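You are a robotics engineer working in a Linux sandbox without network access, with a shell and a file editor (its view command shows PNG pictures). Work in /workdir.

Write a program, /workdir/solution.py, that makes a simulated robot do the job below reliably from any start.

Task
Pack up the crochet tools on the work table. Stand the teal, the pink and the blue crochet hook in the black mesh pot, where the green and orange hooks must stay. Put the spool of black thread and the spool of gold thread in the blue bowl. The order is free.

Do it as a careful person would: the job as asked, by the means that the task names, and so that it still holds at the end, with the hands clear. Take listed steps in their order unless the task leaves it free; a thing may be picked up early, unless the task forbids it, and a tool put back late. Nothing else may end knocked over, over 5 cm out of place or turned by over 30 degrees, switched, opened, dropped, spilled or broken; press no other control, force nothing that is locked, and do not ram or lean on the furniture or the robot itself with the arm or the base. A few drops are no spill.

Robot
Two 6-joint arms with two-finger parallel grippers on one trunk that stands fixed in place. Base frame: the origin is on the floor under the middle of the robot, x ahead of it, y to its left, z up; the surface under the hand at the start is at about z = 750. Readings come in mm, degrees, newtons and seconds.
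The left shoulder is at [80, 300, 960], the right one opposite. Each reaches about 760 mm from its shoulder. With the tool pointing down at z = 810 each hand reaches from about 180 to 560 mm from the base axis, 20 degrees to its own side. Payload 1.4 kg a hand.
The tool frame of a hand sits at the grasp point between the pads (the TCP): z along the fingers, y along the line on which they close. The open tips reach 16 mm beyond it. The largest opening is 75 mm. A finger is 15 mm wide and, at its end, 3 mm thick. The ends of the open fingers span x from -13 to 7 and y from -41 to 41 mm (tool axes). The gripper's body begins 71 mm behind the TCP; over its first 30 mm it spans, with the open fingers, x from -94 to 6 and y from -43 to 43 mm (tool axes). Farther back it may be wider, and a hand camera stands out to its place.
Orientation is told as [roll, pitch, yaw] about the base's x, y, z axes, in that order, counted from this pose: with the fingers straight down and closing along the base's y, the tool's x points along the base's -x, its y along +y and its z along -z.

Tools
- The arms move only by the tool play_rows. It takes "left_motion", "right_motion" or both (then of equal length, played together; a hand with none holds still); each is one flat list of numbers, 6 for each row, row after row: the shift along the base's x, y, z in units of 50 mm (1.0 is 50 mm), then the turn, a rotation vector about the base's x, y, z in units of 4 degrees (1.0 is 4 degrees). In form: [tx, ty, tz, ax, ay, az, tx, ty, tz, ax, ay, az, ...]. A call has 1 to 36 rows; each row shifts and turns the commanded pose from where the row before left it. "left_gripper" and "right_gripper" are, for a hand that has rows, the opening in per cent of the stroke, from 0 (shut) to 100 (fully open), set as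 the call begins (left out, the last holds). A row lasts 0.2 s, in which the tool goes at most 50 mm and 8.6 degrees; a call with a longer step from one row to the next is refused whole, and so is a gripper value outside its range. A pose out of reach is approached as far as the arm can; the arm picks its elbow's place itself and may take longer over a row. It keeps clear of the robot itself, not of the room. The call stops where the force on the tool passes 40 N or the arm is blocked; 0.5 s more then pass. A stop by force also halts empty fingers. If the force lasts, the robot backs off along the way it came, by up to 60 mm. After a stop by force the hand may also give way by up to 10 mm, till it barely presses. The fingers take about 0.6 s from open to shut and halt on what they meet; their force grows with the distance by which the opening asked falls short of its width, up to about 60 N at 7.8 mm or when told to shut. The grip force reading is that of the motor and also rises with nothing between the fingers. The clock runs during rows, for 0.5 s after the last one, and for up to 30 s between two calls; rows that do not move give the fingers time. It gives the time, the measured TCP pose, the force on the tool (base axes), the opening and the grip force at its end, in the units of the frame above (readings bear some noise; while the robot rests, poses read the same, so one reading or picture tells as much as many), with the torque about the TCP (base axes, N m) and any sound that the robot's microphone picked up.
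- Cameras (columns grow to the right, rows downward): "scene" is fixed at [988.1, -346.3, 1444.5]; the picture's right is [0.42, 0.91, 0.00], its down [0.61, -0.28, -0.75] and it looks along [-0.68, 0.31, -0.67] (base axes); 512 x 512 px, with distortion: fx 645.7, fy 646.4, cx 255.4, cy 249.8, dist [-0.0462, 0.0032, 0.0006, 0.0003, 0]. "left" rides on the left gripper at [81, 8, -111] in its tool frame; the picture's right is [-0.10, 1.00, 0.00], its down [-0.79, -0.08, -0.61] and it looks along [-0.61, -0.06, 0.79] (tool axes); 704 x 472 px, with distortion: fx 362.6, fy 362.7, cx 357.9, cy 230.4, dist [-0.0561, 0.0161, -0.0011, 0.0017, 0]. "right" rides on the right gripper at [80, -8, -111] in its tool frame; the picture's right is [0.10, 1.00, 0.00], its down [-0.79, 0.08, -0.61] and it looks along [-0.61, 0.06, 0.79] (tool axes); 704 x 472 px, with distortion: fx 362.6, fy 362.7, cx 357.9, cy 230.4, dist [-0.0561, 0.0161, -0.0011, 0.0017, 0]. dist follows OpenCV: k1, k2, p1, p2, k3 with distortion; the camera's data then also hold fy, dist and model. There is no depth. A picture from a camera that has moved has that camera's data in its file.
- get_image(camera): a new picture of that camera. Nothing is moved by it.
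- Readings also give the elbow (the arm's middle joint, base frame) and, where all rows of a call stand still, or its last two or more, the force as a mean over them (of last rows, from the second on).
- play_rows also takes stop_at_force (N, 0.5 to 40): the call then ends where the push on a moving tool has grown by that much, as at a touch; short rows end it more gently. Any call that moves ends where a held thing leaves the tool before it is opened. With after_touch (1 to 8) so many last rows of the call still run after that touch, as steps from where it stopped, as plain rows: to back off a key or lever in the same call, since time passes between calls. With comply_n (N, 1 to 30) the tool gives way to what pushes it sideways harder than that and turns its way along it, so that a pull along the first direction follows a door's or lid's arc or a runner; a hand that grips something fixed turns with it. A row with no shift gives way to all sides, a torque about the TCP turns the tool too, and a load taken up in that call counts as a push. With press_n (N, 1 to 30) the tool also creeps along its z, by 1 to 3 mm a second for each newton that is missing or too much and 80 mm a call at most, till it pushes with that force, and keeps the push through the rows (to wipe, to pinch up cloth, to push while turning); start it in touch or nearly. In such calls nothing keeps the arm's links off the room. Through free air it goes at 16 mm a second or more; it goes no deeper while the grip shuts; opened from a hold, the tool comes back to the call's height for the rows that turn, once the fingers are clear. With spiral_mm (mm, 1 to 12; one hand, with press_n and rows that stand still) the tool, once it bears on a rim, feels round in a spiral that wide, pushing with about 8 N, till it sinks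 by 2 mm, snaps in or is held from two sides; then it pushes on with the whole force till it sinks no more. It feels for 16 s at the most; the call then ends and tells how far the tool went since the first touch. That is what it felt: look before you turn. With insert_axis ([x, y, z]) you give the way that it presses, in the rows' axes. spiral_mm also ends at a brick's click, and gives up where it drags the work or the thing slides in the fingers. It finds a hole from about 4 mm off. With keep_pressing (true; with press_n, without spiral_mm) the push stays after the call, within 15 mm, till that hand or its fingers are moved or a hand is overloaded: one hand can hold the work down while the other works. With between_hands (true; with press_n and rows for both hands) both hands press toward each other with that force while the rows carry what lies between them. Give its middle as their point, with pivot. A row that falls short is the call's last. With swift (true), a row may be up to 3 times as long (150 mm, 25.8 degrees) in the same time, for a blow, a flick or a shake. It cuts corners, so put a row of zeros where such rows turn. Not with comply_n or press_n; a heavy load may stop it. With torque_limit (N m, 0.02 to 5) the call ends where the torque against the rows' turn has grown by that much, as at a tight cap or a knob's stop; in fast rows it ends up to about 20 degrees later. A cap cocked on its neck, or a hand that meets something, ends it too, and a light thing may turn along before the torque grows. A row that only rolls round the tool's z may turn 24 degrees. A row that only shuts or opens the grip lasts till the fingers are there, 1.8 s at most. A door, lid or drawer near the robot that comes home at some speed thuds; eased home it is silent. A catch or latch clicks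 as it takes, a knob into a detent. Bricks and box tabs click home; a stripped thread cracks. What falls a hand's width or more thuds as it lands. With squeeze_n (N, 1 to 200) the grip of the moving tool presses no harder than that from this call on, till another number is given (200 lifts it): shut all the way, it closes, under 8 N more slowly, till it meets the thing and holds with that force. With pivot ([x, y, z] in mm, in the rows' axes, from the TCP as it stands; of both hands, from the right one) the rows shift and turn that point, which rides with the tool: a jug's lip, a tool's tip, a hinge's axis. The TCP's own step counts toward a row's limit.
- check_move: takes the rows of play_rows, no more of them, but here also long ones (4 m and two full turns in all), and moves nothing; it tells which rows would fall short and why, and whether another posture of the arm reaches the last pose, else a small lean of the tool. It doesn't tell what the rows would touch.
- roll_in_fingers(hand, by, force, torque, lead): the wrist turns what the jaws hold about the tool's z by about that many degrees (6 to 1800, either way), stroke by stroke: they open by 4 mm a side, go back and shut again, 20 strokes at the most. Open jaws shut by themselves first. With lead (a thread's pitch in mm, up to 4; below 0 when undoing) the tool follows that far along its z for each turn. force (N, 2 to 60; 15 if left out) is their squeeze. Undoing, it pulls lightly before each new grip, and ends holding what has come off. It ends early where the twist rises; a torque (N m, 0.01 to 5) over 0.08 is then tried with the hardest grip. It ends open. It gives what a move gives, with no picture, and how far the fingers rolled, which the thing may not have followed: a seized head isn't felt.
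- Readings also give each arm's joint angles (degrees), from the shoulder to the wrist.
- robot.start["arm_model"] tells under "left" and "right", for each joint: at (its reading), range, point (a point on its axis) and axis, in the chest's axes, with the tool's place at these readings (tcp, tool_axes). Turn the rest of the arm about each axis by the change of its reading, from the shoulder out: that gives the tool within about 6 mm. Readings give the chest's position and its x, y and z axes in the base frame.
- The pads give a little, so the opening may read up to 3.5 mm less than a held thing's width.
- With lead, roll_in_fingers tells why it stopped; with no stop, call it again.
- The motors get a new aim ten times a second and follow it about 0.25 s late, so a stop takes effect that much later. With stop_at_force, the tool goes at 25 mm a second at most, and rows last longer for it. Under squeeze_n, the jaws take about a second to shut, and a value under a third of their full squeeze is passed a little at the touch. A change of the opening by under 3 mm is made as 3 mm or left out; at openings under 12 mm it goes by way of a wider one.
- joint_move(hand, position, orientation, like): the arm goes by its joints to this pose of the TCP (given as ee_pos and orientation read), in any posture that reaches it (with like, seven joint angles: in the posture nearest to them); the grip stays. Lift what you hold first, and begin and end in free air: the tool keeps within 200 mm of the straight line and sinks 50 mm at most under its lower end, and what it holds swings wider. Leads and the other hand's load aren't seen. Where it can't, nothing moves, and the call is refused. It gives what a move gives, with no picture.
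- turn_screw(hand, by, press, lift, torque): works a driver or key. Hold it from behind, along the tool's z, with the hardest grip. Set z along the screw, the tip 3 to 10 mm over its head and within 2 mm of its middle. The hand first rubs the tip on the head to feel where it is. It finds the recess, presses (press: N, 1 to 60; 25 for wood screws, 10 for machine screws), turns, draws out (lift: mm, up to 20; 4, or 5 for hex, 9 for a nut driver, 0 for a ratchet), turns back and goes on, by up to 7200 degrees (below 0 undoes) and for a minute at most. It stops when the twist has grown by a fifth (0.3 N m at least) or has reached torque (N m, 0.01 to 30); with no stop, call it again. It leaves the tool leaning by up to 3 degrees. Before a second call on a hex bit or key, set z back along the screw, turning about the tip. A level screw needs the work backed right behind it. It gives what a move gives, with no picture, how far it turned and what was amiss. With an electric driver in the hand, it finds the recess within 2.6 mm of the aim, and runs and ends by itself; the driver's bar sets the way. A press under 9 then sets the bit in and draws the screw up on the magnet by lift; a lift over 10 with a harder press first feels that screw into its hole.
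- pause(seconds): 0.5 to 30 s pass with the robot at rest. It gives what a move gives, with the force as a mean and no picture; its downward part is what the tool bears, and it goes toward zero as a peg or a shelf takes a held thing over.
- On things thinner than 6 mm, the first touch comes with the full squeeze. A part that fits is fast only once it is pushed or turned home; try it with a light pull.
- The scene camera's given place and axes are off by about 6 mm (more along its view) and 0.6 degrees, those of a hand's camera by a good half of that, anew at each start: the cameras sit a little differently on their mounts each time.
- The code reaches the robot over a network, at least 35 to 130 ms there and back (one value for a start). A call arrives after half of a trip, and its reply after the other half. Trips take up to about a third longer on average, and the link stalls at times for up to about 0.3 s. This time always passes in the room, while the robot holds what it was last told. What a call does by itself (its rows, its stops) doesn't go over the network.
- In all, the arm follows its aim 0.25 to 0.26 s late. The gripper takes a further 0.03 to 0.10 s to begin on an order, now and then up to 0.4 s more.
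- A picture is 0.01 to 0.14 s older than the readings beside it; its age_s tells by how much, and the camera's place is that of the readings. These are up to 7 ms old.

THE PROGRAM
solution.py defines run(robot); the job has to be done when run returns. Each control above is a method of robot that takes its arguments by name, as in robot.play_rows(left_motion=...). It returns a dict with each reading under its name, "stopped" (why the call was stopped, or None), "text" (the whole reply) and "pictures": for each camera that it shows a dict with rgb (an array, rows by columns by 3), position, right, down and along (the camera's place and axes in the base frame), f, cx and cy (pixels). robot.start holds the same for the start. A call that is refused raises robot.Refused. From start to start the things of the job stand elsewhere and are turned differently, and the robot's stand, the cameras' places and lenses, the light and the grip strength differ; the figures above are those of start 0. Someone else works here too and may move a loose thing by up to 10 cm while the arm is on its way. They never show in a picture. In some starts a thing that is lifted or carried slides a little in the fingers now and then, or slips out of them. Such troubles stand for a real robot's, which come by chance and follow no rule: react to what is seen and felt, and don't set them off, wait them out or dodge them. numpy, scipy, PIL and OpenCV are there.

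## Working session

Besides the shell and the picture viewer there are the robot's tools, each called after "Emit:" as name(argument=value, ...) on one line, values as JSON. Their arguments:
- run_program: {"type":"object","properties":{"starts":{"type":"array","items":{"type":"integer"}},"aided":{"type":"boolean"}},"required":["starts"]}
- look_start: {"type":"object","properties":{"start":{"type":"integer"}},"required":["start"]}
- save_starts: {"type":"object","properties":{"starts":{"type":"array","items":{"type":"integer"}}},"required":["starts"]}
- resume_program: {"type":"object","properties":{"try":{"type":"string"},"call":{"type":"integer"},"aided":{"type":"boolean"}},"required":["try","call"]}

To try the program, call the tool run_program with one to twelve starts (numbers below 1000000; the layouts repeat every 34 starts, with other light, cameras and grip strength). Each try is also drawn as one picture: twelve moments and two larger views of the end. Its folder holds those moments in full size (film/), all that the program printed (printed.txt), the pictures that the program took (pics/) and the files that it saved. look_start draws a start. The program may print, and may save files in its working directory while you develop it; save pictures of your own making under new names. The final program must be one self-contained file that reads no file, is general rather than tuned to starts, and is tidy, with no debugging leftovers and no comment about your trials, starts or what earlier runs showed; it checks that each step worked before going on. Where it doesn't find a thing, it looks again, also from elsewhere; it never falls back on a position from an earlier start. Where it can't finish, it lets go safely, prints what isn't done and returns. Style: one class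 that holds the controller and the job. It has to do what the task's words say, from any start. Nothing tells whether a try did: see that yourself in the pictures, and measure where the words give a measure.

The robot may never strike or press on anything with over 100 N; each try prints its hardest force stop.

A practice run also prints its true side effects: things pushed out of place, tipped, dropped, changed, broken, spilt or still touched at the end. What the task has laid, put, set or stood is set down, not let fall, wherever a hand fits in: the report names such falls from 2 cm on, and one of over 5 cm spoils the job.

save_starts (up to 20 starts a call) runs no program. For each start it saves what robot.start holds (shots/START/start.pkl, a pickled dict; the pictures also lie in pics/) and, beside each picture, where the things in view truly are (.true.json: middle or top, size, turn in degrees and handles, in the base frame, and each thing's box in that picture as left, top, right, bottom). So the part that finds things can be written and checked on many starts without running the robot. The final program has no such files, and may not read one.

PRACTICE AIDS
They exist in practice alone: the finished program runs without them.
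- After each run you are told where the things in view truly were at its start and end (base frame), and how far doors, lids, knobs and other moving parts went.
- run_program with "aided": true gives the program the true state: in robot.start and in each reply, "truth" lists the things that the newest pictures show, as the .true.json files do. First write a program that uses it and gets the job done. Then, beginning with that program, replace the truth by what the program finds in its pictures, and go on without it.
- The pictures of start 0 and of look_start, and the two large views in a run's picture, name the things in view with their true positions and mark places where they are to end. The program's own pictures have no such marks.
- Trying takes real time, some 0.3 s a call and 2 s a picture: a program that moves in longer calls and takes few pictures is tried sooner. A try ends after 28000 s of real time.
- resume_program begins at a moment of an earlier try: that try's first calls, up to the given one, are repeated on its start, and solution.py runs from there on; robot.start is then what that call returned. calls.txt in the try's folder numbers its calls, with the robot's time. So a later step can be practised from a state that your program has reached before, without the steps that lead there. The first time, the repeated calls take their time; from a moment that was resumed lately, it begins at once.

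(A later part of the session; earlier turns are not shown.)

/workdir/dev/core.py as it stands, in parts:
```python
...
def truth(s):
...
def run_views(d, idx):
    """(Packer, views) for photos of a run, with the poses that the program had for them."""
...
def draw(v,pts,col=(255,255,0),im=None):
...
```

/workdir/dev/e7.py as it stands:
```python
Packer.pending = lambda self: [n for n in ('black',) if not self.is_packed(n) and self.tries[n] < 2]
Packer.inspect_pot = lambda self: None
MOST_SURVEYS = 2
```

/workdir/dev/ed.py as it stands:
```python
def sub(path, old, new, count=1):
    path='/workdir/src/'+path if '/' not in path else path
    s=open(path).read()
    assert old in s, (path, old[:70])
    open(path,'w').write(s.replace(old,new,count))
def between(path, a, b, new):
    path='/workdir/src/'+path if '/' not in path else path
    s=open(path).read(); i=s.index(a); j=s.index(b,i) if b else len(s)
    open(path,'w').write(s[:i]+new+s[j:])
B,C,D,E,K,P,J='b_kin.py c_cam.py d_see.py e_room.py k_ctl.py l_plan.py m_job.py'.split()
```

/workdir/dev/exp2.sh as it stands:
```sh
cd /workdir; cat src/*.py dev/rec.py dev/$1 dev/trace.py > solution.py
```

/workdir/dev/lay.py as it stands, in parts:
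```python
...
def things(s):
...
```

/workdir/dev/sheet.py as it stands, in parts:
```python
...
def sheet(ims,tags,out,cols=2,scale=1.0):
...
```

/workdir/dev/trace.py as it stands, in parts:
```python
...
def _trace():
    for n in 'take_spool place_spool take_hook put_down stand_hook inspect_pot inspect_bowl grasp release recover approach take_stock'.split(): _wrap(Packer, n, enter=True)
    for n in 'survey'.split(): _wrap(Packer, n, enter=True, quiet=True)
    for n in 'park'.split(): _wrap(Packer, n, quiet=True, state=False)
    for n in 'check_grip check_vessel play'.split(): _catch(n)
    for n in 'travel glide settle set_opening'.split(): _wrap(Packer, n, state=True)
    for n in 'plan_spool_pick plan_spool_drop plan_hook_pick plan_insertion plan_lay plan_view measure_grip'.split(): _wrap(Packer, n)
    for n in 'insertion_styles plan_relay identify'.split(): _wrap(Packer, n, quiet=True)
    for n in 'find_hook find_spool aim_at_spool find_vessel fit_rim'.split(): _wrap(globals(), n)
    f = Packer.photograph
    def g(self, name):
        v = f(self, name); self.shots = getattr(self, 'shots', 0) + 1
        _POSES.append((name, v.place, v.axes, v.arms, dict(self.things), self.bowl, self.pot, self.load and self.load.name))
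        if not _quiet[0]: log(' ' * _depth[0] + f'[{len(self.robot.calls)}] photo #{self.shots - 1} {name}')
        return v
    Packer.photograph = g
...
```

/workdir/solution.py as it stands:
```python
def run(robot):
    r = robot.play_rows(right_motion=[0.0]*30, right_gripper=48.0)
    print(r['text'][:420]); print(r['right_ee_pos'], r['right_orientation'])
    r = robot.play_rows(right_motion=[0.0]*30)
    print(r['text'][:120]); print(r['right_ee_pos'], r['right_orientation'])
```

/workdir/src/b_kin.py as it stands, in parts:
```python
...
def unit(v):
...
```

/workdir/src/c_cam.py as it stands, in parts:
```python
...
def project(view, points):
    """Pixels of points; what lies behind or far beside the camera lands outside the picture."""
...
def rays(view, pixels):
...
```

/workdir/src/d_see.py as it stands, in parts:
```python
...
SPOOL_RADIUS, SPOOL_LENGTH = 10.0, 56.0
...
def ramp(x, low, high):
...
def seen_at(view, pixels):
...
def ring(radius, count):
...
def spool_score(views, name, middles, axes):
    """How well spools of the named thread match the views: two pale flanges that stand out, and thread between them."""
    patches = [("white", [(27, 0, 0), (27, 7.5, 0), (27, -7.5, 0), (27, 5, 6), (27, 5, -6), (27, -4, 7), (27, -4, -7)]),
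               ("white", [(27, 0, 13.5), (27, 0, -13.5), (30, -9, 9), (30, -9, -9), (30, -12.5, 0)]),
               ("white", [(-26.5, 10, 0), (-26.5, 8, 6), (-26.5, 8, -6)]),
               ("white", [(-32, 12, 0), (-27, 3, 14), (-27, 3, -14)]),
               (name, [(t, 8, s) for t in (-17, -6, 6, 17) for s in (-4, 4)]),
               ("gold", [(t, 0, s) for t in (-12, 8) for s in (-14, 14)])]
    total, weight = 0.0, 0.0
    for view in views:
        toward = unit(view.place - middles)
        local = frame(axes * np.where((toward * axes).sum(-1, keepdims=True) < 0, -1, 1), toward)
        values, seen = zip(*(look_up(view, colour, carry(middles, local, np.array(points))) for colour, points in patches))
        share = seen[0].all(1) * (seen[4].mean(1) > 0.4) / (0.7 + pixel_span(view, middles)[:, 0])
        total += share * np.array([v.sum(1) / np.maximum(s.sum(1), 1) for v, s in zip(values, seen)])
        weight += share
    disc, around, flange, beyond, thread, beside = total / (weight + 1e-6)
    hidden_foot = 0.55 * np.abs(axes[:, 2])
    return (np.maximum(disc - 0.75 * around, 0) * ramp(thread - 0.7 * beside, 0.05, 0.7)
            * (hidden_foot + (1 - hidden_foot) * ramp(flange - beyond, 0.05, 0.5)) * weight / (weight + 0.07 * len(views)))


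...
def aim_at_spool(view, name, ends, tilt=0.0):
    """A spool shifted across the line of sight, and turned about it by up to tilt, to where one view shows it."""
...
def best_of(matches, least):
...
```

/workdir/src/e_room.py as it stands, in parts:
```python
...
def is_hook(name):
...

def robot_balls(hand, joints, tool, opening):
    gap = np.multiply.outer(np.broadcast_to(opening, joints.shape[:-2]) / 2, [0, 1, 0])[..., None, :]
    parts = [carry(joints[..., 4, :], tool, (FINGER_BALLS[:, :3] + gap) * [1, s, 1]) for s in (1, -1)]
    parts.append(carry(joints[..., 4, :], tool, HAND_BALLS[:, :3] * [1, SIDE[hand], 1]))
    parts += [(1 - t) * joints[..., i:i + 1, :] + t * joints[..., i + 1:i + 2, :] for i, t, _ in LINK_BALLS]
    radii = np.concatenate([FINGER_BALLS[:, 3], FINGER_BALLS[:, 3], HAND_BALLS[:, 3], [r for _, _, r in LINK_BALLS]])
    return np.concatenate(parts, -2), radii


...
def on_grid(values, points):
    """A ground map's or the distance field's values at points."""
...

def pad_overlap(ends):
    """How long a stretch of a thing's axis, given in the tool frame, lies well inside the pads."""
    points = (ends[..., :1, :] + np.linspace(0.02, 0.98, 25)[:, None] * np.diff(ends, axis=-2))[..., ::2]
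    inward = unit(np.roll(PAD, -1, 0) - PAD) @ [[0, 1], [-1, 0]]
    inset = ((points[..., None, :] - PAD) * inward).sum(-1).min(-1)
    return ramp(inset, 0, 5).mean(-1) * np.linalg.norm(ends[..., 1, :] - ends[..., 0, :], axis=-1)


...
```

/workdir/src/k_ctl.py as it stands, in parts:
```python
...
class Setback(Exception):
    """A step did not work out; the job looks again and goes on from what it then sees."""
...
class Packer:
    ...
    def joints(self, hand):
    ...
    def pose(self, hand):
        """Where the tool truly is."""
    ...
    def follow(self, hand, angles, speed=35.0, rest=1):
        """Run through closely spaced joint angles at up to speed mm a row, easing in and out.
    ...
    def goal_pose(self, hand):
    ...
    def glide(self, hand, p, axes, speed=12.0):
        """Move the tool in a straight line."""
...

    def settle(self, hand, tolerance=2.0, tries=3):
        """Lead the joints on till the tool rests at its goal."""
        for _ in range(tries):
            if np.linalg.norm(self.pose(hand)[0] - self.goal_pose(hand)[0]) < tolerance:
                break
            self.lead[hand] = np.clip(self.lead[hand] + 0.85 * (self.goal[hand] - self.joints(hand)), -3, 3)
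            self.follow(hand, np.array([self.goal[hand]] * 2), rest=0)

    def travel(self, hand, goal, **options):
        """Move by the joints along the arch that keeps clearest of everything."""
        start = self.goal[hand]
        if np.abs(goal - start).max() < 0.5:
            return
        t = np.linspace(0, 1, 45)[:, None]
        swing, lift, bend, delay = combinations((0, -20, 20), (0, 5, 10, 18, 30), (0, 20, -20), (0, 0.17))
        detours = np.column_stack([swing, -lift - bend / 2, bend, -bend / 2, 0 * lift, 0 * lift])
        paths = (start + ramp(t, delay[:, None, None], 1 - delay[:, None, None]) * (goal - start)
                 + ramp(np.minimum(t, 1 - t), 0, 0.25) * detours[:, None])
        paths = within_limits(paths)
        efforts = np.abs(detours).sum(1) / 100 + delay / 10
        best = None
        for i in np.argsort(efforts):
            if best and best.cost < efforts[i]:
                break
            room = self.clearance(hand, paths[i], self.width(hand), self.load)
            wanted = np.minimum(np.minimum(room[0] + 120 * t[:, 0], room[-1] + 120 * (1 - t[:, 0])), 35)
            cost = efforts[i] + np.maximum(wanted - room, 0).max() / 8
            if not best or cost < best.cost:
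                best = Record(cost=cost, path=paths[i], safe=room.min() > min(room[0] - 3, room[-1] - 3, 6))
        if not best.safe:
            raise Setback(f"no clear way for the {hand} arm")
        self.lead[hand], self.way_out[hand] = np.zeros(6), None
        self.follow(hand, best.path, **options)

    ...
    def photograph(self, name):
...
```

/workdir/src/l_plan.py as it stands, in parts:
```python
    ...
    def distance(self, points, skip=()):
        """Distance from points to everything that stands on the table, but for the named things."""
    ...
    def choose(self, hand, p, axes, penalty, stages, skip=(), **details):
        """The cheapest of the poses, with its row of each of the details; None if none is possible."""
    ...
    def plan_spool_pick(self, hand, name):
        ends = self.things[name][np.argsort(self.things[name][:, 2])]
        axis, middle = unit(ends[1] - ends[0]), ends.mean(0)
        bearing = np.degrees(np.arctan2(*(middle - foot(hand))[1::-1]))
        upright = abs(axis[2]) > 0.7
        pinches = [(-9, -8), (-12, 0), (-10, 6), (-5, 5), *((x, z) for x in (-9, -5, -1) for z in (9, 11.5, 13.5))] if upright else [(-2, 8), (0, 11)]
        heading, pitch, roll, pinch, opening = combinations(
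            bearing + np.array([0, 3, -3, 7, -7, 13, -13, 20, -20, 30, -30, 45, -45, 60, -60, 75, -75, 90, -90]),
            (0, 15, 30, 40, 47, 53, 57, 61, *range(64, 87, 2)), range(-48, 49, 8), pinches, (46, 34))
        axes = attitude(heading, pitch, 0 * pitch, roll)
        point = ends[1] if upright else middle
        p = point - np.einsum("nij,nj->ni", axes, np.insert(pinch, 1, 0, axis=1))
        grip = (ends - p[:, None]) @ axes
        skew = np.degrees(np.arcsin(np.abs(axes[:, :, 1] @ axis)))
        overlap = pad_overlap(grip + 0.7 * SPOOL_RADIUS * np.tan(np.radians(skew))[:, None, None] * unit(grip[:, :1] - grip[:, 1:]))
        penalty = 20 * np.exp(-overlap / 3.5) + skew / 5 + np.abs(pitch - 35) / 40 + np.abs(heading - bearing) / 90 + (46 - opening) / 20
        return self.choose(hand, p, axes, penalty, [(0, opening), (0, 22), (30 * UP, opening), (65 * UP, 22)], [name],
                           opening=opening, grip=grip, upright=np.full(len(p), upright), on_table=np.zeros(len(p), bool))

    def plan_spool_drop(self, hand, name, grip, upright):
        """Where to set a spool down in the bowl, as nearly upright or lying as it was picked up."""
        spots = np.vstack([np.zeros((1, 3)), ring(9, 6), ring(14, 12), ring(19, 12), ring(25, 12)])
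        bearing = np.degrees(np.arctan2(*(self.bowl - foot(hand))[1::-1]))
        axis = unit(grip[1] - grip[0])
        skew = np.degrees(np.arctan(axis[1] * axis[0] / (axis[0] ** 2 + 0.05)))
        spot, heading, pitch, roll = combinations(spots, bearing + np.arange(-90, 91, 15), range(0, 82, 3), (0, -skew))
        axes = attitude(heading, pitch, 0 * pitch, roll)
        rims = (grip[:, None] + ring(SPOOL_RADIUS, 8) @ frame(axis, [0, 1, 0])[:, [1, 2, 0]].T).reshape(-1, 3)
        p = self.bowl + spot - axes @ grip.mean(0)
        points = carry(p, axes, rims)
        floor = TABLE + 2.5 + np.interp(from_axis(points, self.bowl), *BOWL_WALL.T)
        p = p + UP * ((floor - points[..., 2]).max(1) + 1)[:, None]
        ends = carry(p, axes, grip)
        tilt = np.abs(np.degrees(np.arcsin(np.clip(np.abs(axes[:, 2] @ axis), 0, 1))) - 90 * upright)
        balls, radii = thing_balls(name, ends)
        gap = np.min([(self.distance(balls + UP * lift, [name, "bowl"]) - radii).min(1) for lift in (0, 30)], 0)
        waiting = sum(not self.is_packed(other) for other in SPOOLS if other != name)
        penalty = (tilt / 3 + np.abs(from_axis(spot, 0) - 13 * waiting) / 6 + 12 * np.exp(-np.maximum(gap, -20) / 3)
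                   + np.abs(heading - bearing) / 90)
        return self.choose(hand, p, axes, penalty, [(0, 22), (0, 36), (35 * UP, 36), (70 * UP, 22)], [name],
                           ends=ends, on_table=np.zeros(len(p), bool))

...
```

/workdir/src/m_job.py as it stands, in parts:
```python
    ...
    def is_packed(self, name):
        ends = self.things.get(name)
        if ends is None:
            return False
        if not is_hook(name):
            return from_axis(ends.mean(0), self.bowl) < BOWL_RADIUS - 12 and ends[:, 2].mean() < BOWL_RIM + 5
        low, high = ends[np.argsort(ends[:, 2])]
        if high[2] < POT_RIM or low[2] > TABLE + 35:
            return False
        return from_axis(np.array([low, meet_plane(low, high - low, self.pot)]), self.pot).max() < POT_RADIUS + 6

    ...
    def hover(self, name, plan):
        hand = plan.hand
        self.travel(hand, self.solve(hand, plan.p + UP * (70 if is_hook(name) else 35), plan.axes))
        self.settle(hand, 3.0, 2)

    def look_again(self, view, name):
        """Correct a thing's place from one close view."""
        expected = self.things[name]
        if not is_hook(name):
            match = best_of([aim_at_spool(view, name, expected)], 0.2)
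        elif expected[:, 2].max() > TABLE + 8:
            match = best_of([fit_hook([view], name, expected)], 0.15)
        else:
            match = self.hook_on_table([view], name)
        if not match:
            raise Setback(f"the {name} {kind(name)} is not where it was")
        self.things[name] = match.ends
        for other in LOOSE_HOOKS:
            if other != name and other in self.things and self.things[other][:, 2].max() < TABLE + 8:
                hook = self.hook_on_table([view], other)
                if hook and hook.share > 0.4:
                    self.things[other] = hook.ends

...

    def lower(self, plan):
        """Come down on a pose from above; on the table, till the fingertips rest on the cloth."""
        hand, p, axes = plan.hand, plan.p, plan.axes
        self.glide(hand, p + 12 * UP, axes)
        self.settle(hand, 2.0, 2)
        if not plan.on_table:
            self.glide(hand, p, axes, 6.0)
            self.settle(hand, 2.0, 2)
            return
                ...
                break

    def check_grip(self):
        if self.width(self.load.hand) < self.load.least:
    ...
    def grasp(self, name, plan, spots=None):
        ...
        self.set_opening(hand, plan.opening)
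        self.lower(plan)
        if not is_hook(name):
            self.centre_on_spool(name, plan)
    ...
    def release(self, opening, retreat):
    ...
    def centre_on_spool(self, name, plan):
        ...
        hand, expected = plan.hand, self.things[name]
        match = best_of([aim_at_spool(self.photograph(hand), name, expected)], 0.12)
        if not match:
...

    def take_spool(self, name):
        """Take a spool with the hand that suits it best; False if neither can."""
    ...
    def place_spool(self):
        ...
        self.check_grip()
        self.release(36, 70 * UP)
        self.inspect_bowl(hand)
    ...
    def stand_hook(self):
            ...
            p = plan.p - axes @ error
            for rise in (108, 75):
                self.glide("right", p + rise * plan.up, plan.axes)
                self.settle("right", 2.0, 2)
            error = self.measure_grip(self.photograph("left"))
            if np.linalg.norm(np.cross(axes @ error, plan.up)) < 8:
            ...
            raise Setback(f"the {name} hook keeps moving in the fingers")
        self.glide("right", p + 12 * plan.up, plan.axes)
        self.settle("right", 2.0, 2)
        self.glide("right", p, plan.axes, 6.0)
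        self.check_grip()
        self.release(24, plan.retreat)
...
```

View /workdir/dev/o.png

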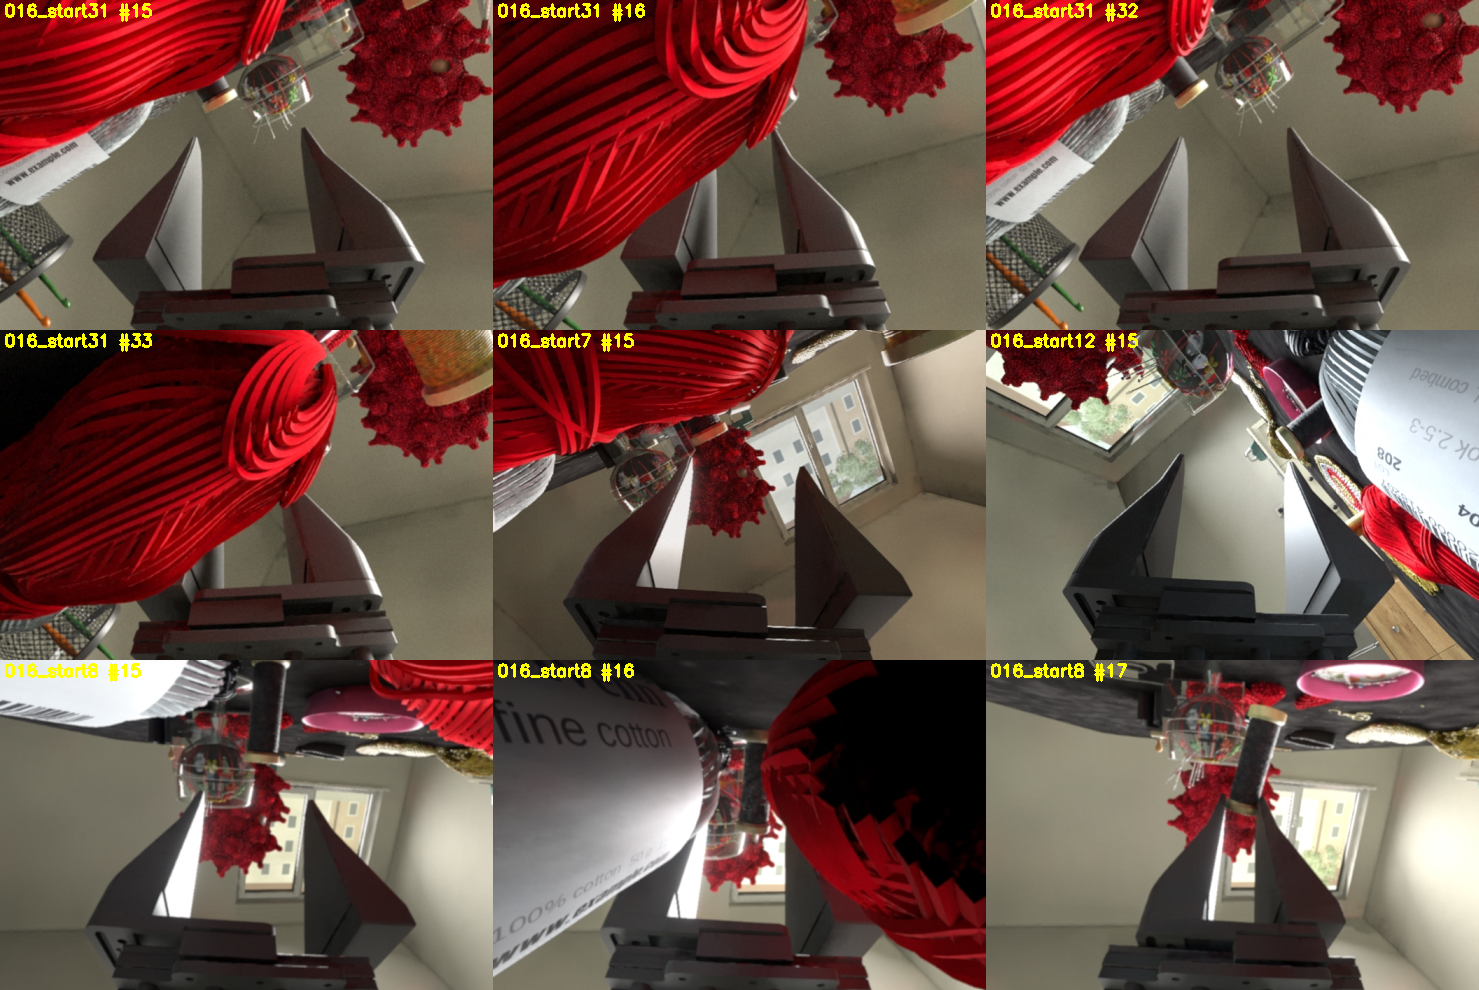

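```bash
cd /workdir/dev; cat > p3.py <<'EOF'
from ed import *
between(K,'    def settle(self','    def travel(self','''    def rebase(self, hand):
        """Book what the joints fall short of their goal as a lead, so that the next move makes up for it."""
        lead = np.clip(self.lead[hand] + 0.85 * (self.goal[hand] - self.joints(hand)), -3, 3)
        self.goal[hand], self.lead[hand] = self.goal[hand] + self.lead[hand] - lead, lead

    def settle(self, hand, tolerance=2.0, tries=3):
        """Lead the joints on till the tool rests at its goal."""
        goal = self.goal[hand]
        for _ in range(tries):
            if np.linalg.norm(self.pose(hand)[0] - self.goal_pose(hand)[0]) < tolerance:
                break
            self.rebase(hand)
            self.follow(hand, np.array([self.goal[hand], goal]), rest=0)

    def descend(self, hand, p, axes, way, rises):
        """Come down on a line through p in stages, each making up for the error of the one before."""
        for rise in rises:
            self.rebase(hand)
            self.glide(hand, p + rise * way, axes, 12.0 if rise > 15 else 6.0)

''')
sub(E,'def robot_balls(','''def way_in(axes):
    """The steepest direction between the open pads, pointing up."""
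    return unit(UP - axes[..., 2:, 1] * axes[..., :, 1])


def robot_balls(''')
sub(P,'[(0, opening), (0, 22), (30 * UP, opening), (65 * UP, 22)], [name],','[(0, opening), (0, 22), (25 * way_in(axes), opening), (50 * way_in(axes), 60), (70 * UP, 22)], [name],')
sub(P,'[(0, 22), (0, 36), (35 * UP, 36), (70 * UP, 22)], [name],','[(0, 22), (0, 36), (35 * way_in(axes), 36), (70 * UP, 22)], [name],')
sub(J,'''plan.p + UP * (70 if is_hook(name) else 35), plan.axes))''','''plan.p + way_in(plan.axes) * (70 if is_hook(name) else 50), plan.axes))''')
between(J,'    def lower(self','    def check_grip','''    def lower(self, plan, way=UP):
        """Come down on a pose; on the table, till the fingertips rest on the cloth."""
        hand, p, axes = plan.hand, plan.p, plan.axes
        self.descend(hand, p, axes, way, (24, 12) if plan.on_table else (24, 12, 0))
        if plan.on_table:
            self.settle(hand, 2.5, 2)
            for depth in (2, 5, 8, 11):
                before = self.pose(hand)[0][2]
                self.glide(hand, p - depth * UP, axes, 6.0)
                height = self.pose(hand)[0][2]
                if height > before - 1.2 and height < p[2] + 1:
                    break

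''')
sub(J,'''        self.lower(plan)
        if not is_hook(name):''','''        self.lower(plan, way_in(plan.axes))
        if not is_hook(name):''')
sub(J,'''        self.release(36, 70 * UP)''','''        self.release(36, 70 * way_in(drop.axes))''')
sub(J,'''        self.glide("right", p + 12 * plan.up, plan.axes)
        self.settle("right", 2.0, 2)
        self.glide("right", p, plan.axes, 6.0)
''','''        self.descend("right", p, plan.axes, plan.up, (40, 14, 0))
''')
sub(J,'''            for rise in (108, 75):
                self.glide("right", p + rise * plan.up, plan.axes)
                self.settle("right", 2.0, 2)
''','''            self.descend("right", p, plan.axes, plan.up, (120, 108))
            self.settle("right", 2.0, 2)
            self.descend("right", p, plan.axes, plan.up, (75,))
''')
# close looks at spools
sub(J,'''        if not is_hook(name):
            match = best_of([aim_at_spool(view, name, expected)], 0.2)
        elif''','''        if not is_hook(name):
            match = self.sight_spool(view, name, 0.2)
        elif''')
sub(J,'''    def look_again(self''','''    def sight_spool(self, view, name, least):
        """A resting spool as a close view shows it; where the clutter hides it, as it is known."""
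        ends = self.things[name]
        view.hidden = view.hidden | behind_clutter(view, self.heights, np.linalg.norm(ends.mean(0) - view.place) - 15)
        if not seen_at(view, project(view, ends[ends[:, 2].argmax()] + ring(SPOOL_RADIUS, 8) - 8 * UP)).all():
            return Record(ends=ends, score=0)
        match = best_of([aim_at_spool(view, name, ends)], least)
        if match:
            match.ends[:, 2] = ends[:, 2]
        return match

    def look_again(self''')
between(J,'        match = best_of([aim_at_spool(self.photograph(hand), name, expected)], 0.12)','    def take_spool','''        match = self.sight_spool(self.photograph(hand), name, 0.12)
        if not match:
            raise Setback(f"the {name} spool is not where it was")
        shift = (match.ends - expected).mean(0)
        if match.score > 0.3 and np.linalg.norm(shift) > 1.5:
            self.rebase(hand)
            self.glide(hand, plan.p + shift, plan.axes, 6.0)
        self.settle(hand, 2.0)

''')
sub(E,'def pad_overlap(','''def behind_clutter(view, heights, distance):
    """1 where a view's line of sight meets the clutter within a distance."""
    rows, columns = view.hidden.shape
    pixels = np.stack(np.meshgrid(np.arange(2, columns, 4), np.arange(2, rows, 4)), -1)
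    points = view.place + rays(view, pixels)[:, None] * np.arange(10, max(distance, 11), 4.0)[:, None]
    tops = on_grid(heights, points)
    met = ((tops > 8) & (points[..., 2] < TABLE + tops)).any(1).reshape(pixels.shape[:2])
    return cv2.resize(met.astype(np.uint8), (columns, rows))


def pad_overlap(''')
sub(D,'np.where((toward * axes).sum(-1, keepdims=True) < 0, -1, 1)','np.where(((toward + 0.5 * UP) * axes).sum(-1, keepdims=True) < 0, -1, 1)')
sub(D,'(seen[4].mean(1) > 0.4)','(seen[4].mean(1) > 0.2)')
EOF
python p3.py
cat > t20.py <<'EOF'
from core import *
from sheet import sheet
ims=[];tags=[]
for d,idx in [('016_start31',(15,16,32,33)),('016_start7',(15,)),('016_start12',(15,16)),('016_start8',(15,16))]:
    for i in idx:
        m,(v,)=run_views(d,[i]); e=m.things['black']; r=m.sight_spool(v,'black',0.0)
        T=np.array(truth(int(d.split('start')[1]))['black']['centre'])
        print(d,i,e[0],r and (r.ends[0],round(r.score,2)),T)
        im=v.rgb.copy(); im[v.hidden>0]=im[v.hidden>0]//2+np.array([0,60,0],np.uint8)
        im=draw(v,e[:,None]+ring(10,12),(255,0,255),im)
        if r: im=draw(v,r.ends[:,None]+ring(10,12),(255,255,0),im)
        ims.append(im); tags.append(f'{d} {i}')
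sheet(ims,tags,'o.png',3,0.7)
EOF
python t20.py
```

```text
016_start31 15 [773.6  29.6 750. ] (array([778. ,  34.7, 750. ]), np.float64(0.21)) [773.  25. 778.]
016_start31 16 [777.5  34.  749.7] (array([777.5,  34. , 749.7]), 0) [773.  25. 778.]
016_start31 32 [775.2  28.5 750. ] (array([776.2,  29.8, 750. ]), np.float64(0.46)) [773.  25. 778.]
016_start31 33 [776.7  30.3 748.9] (array([776.7,  30.3, 748.9]), 0) [773.  25. 778.]
016_start7 15 [763.9 -35.4 750. ] (array([763. , -28.3, 750. ]), np.float64(0.31)) [762. -30. 778.]
016_start12 15 [786.9 -29.8 750. ] (array([787.6, -30.4, 750. ]), np.float64(0.42)) [780. -28. 778.]
016_start12 16 [792.7 -32.9 749.8] (array([792.7, -32.9, 749.8]), 0) [780. -28. 778.]
016_start8 15 [757.5 -24.7 750. ] (array([757.8, -27.3, 750. ]), np.float64(0.34)) [753. -25. 778.]
016_start8 16 [757.8 -27.3 748.6] (array([757.8, -27.3, 748.6]), 0) [753. -25. 778.]
```

View /workdir/dev/o.png

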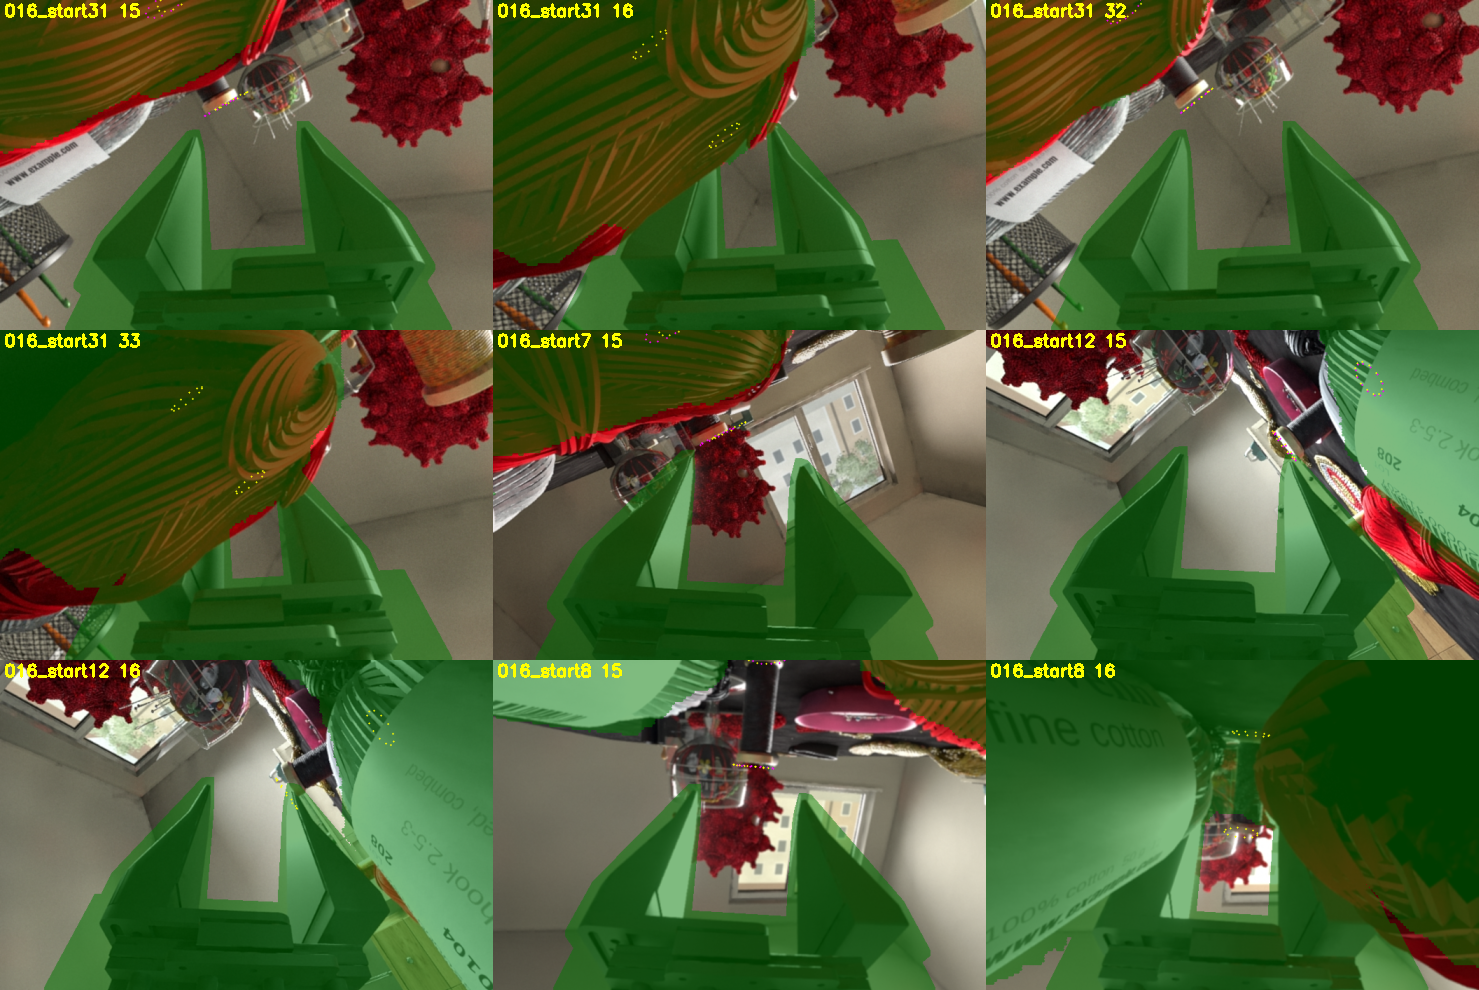

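```bash
cd /workdir/dev; grep -h aim_at_spool ../runs/01[35]_*/log.txt | cut -c1-150
cat > p3.py <<'EOF'
from ed import *
between(J,'    def sight_spool(self','    def look_again(self','''    def sight_spool(self, view, name, least):
        """A resting spool's place, corrected by a close view as far as that shows it clearly; None if it is gone."""
        ends = self.things[name]
        view.hidden = view.hidden | behind_clutter(view, self.heights, np.linalg.norm(ends.mean(0) - view.place) - 15)
        if not seen_at(view, project(view, ends[ends[:, 2].argmax()] + ring(SPOOL_RADIUS, 8) - 8 * UP)).all():
            return Record(ends=ends)
        match = best_of([aim_at_spool(view, name, ends)], least)
        return match and Record(ends=ends + ramp(match.score, 0.25, 0.5) * (match.ends - ends) * [1, 1, 0])

''')
sub(J,'if match.score > 0.3 and np.linalg.norm(shift) > 1.5:','if np.linalg.norm(shift) > 1.5:')
sub(J,'match = self.sight_spool(view, name, 0.2)','match = self.sight_spool(view, name)')
sub(J,'self.sight_spool(self.photograph(hand), name, 0.12)','self.sight_spool(self.photograph(hand), name)')
sub(J,'def sight_spool(self, view, name, least)','def sight_spool(self, view, name)')
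sub(J,'best_of([aim_at_spool(view, name, ends)], least)','best_of([aim_at_spool(view, name, ends)], 0.13)')
EOF
python p3.py; python t18.py 7 8 31 12; cd ..; sed -i "s/'travel glide settle set_opening'/'travel glide settle set_opening'/" dev/trace.py; sh dev/exp2.sh e7.py
```

```text
  aim_at_spool black [710.5,92.3,750.,710.5,92.3,806.] -> <ends=[709.6,90.7,749.2,709.6,90.7,805.2] score=0.51>
  aim_at_spool gold [500.6,14.8,750.,500.6,14.8,806.] -> <ends=[499.5,13.7,749.6,499.5,13.7,805.6] score=0.77>
  aim_at_spool black [664.1,7.,750.,664.1,7.,806.] -> <ends=[664.2,10.3,755.1,664.2,10.3,811.1] score=0.41>
  aim_at_spool gold [647.6,62.2,750.,647.6,62.2,806.] -> <ends=[648.9,62.1,753.,648.9,62.1,809.] score=0.45>
  aim_at_spool black [768.8,84.,750.,768.8,84.,806.] -> <ends=[769.3,83.1,754.8,769.3,83.1,810.8] score=0.42>
  aim_at_spool gold [744.1,24.9,750.,744.1,24.9,806.] -> <ends=[743.5,26.2,750.5,743.5,26.2,806.5] score=0.19>
  aim_at_spool gold [743.3,24.9,750.,743.3,24.9,806.] -> <ends=[742.5,26.4,750.1,742.5,26.4,806.1] score=0.22>
  aim_at_spool black [734.8,25.6,750.,734.8,25.6,806.] -> <ends=[734.4,25.2,749.1,734.4,25.2,805.1] score=0.35>
  aim_at_spool gold [588.1,29.,750.,588.1,29.,806.] -> <ends=[589.3,29.8,752.8,589.3,29.8,808.8] score=0.67>
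7 left R 776 None
7 right R 752 c15.0 hd 28 pit 72 yt -15 top [-5.  0.  9.] q3 33.2 room 3.8 cam 1.5 3.7s drop 1.1 hd 21 pit 72 yt -14
8 left R 765 c27.6 hd -32 pit 78 yt 31 top [-1.  -0.  11.5] q3 31.6 room 3.5 cam 1.7 3.4s drop 3.3 hd -40 pit 72 yt 29
8 right R 746 c10.7 hd 19 pit 68 yt 7 top [-9. -0.  9.] q3 33.3 room 5.7 cam 3.1 4.2s drop 1.0 hd 24 pit 69 yt 7
31 left R 764 c25.4 hd -28 pit 78 yt 31 top [-1.   0.  11.5] q3 33.2 room 4.8 cam 1.7 3.7s drop 3.2 hd -34 pit 75 yt 29
31 right R 784 None
12 right R 770 c37.6 hd 34 pit 78 yt -47 top [-1.  -0.  13.5] q3 31.0 room 4.2 cam 19.0 2.1s drop 4.8 hd 24 pit 69 yt -41
```

```bash
cd /workdir/dev; cat > p3.py <<'EOF'
from ed import *
sub(P,'''        return self.choose(hand, p, axes, penalty, [(0, opening), (0, 22), (25 * way_in(axes), opening), (50 * way_in(axes), 60), (70 * UP, 22)], [name],
                           opening''','''        above = 24 * way_in(axes)
        return self.choose(hand, p, axes, penalty, [(0, opening), (0, 22), (above, opening), (above + 26 * UP, opening), (70 * UP, 22)], [name],
                           opening''')
sub(J,'''plan.p + way_in(plan.axes) * (70 if is_hook(name) else 50), plan.axes))''','''plan.p + 24 * way_in(plan.axes) + UP * (46 if is_hook(name) else 26), plan.axes))''')
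sub(J,'''        self.release(36, 70 * way_in(drop.axes))''','''        self.release(36, 35 * way_in(drop.axes))''')
EOF
python p3.py; python t18.py 7 8 31 12
```

```text
7 left R 776 None
7 right R 752 c14.9 hd 18 pit 72 yt 30 top [-9.  0.  9.] q3 36.0 room 4.4 cam 1.9 4.5s drop 3.4 hd 21 pit 66 yt 27
8 left R 765 c27.6 hd -32 pit 78 yt 31 top [-1.  -0.  11.5] q3 31.6 room 3.5 cam 1.7 3.6s drop 3.3 hd -40 pit 72 yt 29
8 right R 746 c10.7 hd 19 pit 68 yt 7 top [-9. -0.  9.] q3 33.3 room 5.7 cam 3.1 4.5s drop 1.0 hd 24 pit 69 yt 7
31 left R 764 c25.4 hd -28 pit 78 yt 31 top [-1.   0.  11.5] q3 33.2 room 4.8 cam 1.7 3.9s drop 3.2 hd -34 pit 75 yt 29
31 right R 784 None
12 right R 770 c37.6 hd 34 pit 78 yt -47 top [-1.  -0.  13.5] q3 31.0 room 4.2 cam 19.0 2.2s drop 4.8 hd 24 pit 69 yt -41
```

```bash
cd /workdir/dev; cat > p3.py <<'EOF'
from ed import *
sub(J,'''        self.release(36, 35 * way_in(drop.axes))''','''        self.release(36, 70 * way_in(drop.axes))''')
sub(P,'''        return self.choose(hand, p, axes, penalty, [(0, 22), (0, 36), (35 * way_in(axes), 36), (70 * UP, 22)], [name],
                           ends=ends, on_table=np.zeros(len(p), bool))''','''        stages = [(rise * UP, 22) for rise in (0, 35, 70)] + [(rise * way_in(axes), 36) for rise in (0, 35, 70)]
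        return self.choose(hand, p, axes, penalty, stages, [name], ends=ends, on_table=np.zeros(len(p), bool))''')
sub(P,'''        return self.choose(hand, p, axes, penalty, [(0, opening), (0, 22), (above, opening), (above + 26 * UP, opening), (70 * UP, 22)], [name],
                           opening''','''        stages = [(0, opening), (0, 22), (above, opening), (above + 26 * UP, opening), (70 * UP, 22)]
        return self.choose(hand, p, axes, penalty, stages, [name],
                           opening''')
EOF
python p3.py; cd ..; sh dev/exp2.sh e7.py
```

```text
(no output)
```

Emit:
run_program(starts=[7,8,31,12])

```text
start 7: the program ran to its end; ended at 147 s after 64 calls; force stops 0; side effects: none; picture: runs/019_start7/film.png
truly, at the start (base frame, mm): crochet hook middle [570.0, 74.0, 752.0], turned 90.0 degrees; hook pot middle [670.0, -270.0, 799.0], turned 0.0 degrees; crochet hook middle [477.0, -165.0, 752.0], turned -100.0 degrees; crochet hook middle [522.0, 128.0, 753.0], turned 95.0 degrees; thread spool middle [762.0, -30.0, 778.0], turned 138.0 degrees; sorting bowl middle [563.0, -109.0, 773.0], turned -1.0 degrees; thread spool middle [678.0, 24.0, 778.0], turned 88.0 degrees; crochet hook middle [661.0, -260.0, 817.0], turned 95.0 degrees; crochet hook middle [677.0, -259.0, 817.0], turned 96.0 degrees; banded yarn skein middle [712.0, -145.0, 774.0]; yarn end middle [742.0, -262.0, 751.0]; fringed eye patch middle [746.0, 229.0, 752.0], its own corners [[631.0, 176.0, 752.0], [828.0, 124.0, 752.0], [865.0, 266.0, 752.0], [673.0, 341.0, 752.0]], 100% lying open; wool needle middle [615.0, -10.0, 751.0], turned 158.0 degrees; yarn skein middle [703.0, -41.0, 770.0]; part-used yarn skein middle [786.0, -178.0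, 769.0]
truly, at the end (base frame, mm): crochet hook middle [570.0, 74.0, 752.0], turned 90.0 degrees; hook pot middle [670.0, -270.0, 799.0], turned 0.0 degrees; crochet hook middle [477.0, -165.0, 752.0], turned -100.0 degrees; crochet hook middle [522.0, 128.0, 753.0], turned 95.0 degrees; thread spool middle [567.0, -87.0, 782.0], turned 146.0 degrees; sorting bowl middle [564.0, -107.0, 773.0], turned -2.0 degrees; thread spool middle [678.0, 24.0, 778.0], turned 88.0 degrees; crochet hook middle [661.0, -260.0, 817.0], turned 95.0 degrees; crochet hook middle [677.0, -259.0, 817.0], turned 96.0 degrees
Not done, or not seen in its place: the gold spool, the teal hook, the pink hook, the blue hook.

start 8: the program ran to its end; ended at 145 s after 68 calls; force stops 0; side effects: none; picture: runs/019_start8/film.png
truly, at the start (base frame, mm): crochet hook middle [548.0, 158.0, 752.0], turned 94.0 degrees; hook pot middle [620.0, -220.0, 799.0], turned 0.0 degrees; crochet hook middle [473.0, 63.0, 752.0], turned 99.0 degrees; crochet hook middle [521.0, 164.0, 753.0], turned 78.0 degrees; thread spool middle [753.0, -25.0, 778.0], turned -86.0 degrees; sorting bowl middle [525.0, -97.0, 773.0], turned -97.0 degrees; thread spool middle [633.0, 113.0, 778.0], turned -14.0 degrees; crochet hook middle [611.0, -210.0, 817.0], turned 95.0 degrees; crochet hook middle [627.0, -209.0, 817.0], turned 96.0 degrees; fringed eye patch middle [696.0, 279.0, 752.0], its own corners [[581.0, 226.0, 752.0], [778.0, 174.0, 752.0], [815.0, 316.0, 752.0], [623.0, 391.0, 752.0]], 100% lying open; yarn end middle [692.0, -212.0, 751.0]; wool needle middle [565.0, 40.0, 751.0], turned 158.0 degrees; banded yarn skein middle [662.0, -95.0, 774.0]; part-used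 yarn skein middle [736.0, -128.0, 769.0]; yarn skein middle [653.0, 9.0, 770.0]; yarn tangle middle [760.0, -62.0, 762.0]
truly, at the end (base frame, mm): crochet hook middle [548.0, 158.0, 752.0], turned 94.0 degrees; hook pot middle [620.0, -220.0, 799.0], turned 0.0 degrees; crochet hook middle [473.0, 63.0, 752.0], turned 99.0 degrees; crochet hook middle [521.0, 164.0, 753.0], turned 78.0 degrees; thread spool middle [540.0, -88.0, 782.0], turned -70.0 degrees; sorting bowl middle [525.0, -97.0, 773.0], turned -97.0 degrees; thread spool middle [633.0, 113.0, 778.0], turned -14.0 degrees; crochet hook middle [611.0, -210.0, 817.0], turned 95.0 degrees; crochet hook middle [627.0, -209.0, 817.0], turned 96.0 degrees; fringed eye patch middle [696.0, 279.0, 752.0], its own corners [[581.0, 226.0, 752.0], [778.0, 174.0, 752.0], [815.0, 316.0, 752.0], [623.0, 391.0, 752.0]], 100% lying open; yarn end middle [692.0, -212.0, 751.0]; wool needle middle [565.0, 40.0, 751.0], turned 158.0 degrees
Not done, or not seen in its place: the gold spool, the teal hook, the pink hook, the blue hook.

start 31: the program ran to its end; ended at 202 s after 90 calls; force stops 0; side effects: spool black was dropped, not set down; thread spool was let fall 13 cm into its place; picture: runs/019_start31/film.png
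truly, at the start (base frame, mm): crochet hook middle [570.0, 174.0, 752.0], turned 90.0 degrees; hook pot middle [670.0, -170.0, 799.0], turned 0.0 degrees; crochet hook middle [466.0, 164.0, 752.0], turned 88.0 degrees; crochet hook middle [548.0, 57.0, 753.0], turned -10.0 degrees; thread spool middle [773.0, 25.0, 778.0], turned -84.0 degrees; sorting bowl middle [560.0, -40.0, 773.0], turned 0.0 degrees; thread spool middle [769.0, 127.0, 778.0], turned 114.0 degrees; crochet hook middle [661.0, -160.0, 817.0], turned 95.0 degrees; crochet hook middle [677.0, -159.0, 817.0], turned 96.0 degrees; wool needle middle [615.0, 90.0, 751.0], turned 158.0 degrees; fringed eye patch middle [746.0, 329.0, 752.0], its own corners [[631.0, 276.0, 752.0], [828.0, 224.0, 752.0], [865.0, 366.0, 752.0], [673.0, 441.0, 752.0]], 100% lying open; yarn end middle [742.0, -162.0, 751.0]; yarn skein middle [703.0, 59.0, 770.0]; banded yarn skein middle [712.0, -45.0, 774.0]
truly, at the end (base frame, mm): crochet hook middle [570.0, 174.0, 752.0], turned 90.0 degrees; hook pot middle [670.0, -170.0, 799.0], turned 0.0 degrees; crochet hook middle [466.0, 164.0, 752.0], turned 88.0 degrees; crochet hook middle [548.0, 57.0, 753.0], turned -10.0 degrees; thread spool middle [731.0, -83.0, 772.0], turned -43.0 degrees; sorting bowl middle [560.0, -40.0, 773.0], turned 0.0 degrees; thread spool middle [769.0, 127.0, 778.0], turned 114.0 degrees; crochet hook middle [661.0, -160.0, 817.0], turned 95.0 degrees; crochet hook middle [677.0, -159.0, 817.0], turned 96.0 degrees; wool needle middle [615.0, 90.0, 751.0], turned 158.0 degrees
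Looking again, because the left arm's move was cut short (stopped in row 11 (left hand): the held thing left the tool; the commanded pose is now the measured one).
Not done, or not seen in its place: the black spool, the gold spool, the teal hook, the pink hook, the blue hook.

start 12: the program ran to its end; ended at 178 s after 82 calls; force stops 0; side effects: none; picture: runs/019_start12/film.png
truly, at the start (base frame, mm): crochet hook middle [570.0, 124.0, 752.0], turned 90.0 degrees; hook pot middle [670.0, -220.0, 799.0], turned 0.0 degrees; crochet hook middle [468.0, 14.0, 752.0], turned -80.0 degrees; crochet hook middle [530.0, 95.0, 753.0], turned 90.0 degrees; thread spool middle [780.0, -28.0, 778.0], turned 113.0 degrees; sorting bowl middle [587.0, -63.0, 773.0], turned -90.0 degrees; thread spool middle [734.0, 91.0, 778.0], turned -108.0 degrees; crochet hook middle [661.0, -210.0, 817.0], turned 95.0 degrees; crochet hook middle [677.0, -209.0, 817.0], turned 96.0 degrees; wool needle middle [615.0, 40.0, 751.0], turned 158.0 degrees; fringed eye patch middle [746.0, 279.0, 752.0], its own corners [[631.0, 226.0, 752.0], [828.0, 174.0, 752.0], [865.0, 316.0, 752.0], [673.0, 391.0, 752.0]], 100% lying open; yarn end middle [742.0, -212.0, 751.0]; banded yarn skein middle [712.0, -95.0, 774.0]; part-used yarn skein middle [786.0, -128.0, 769.0]; yarn skein middle [703.0, 9.0, 770.0]
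truly, at the end (base frame, mm): crochet hook middle [570.0, 124.0, 752.0], turned 90.0 degrees; hook pot middle [670.0, -220.0, 799.0], turned 0.0 degrees; crochet hook middle [468.0, 14.0, 752.0], turned -80.0 degrees; crochet hook middle [530.0, 95.0, 753.0], turned 90.0 degrees; thread spool middle [794.0, -45.0, 773.0], turned 122.0 degrees; sorting bowl middle [587.0, -63.0, 773.0], turned -90.0 degrees; thread spool middle [734.0, 91.0, 778.0], turned -108.0 degrees; crochet hook middle [661.0, -210.0, 817.0], turned 95.0 degrees; crochet hook middle [677.0, -209.0, 817.0], turned 96.0 degrees
Looking again, because the black spool is not between the fingers.
Not done, or not seen in its place: the black spool, the gold spool, the teal hook, the pink hook, the blue hook.
```

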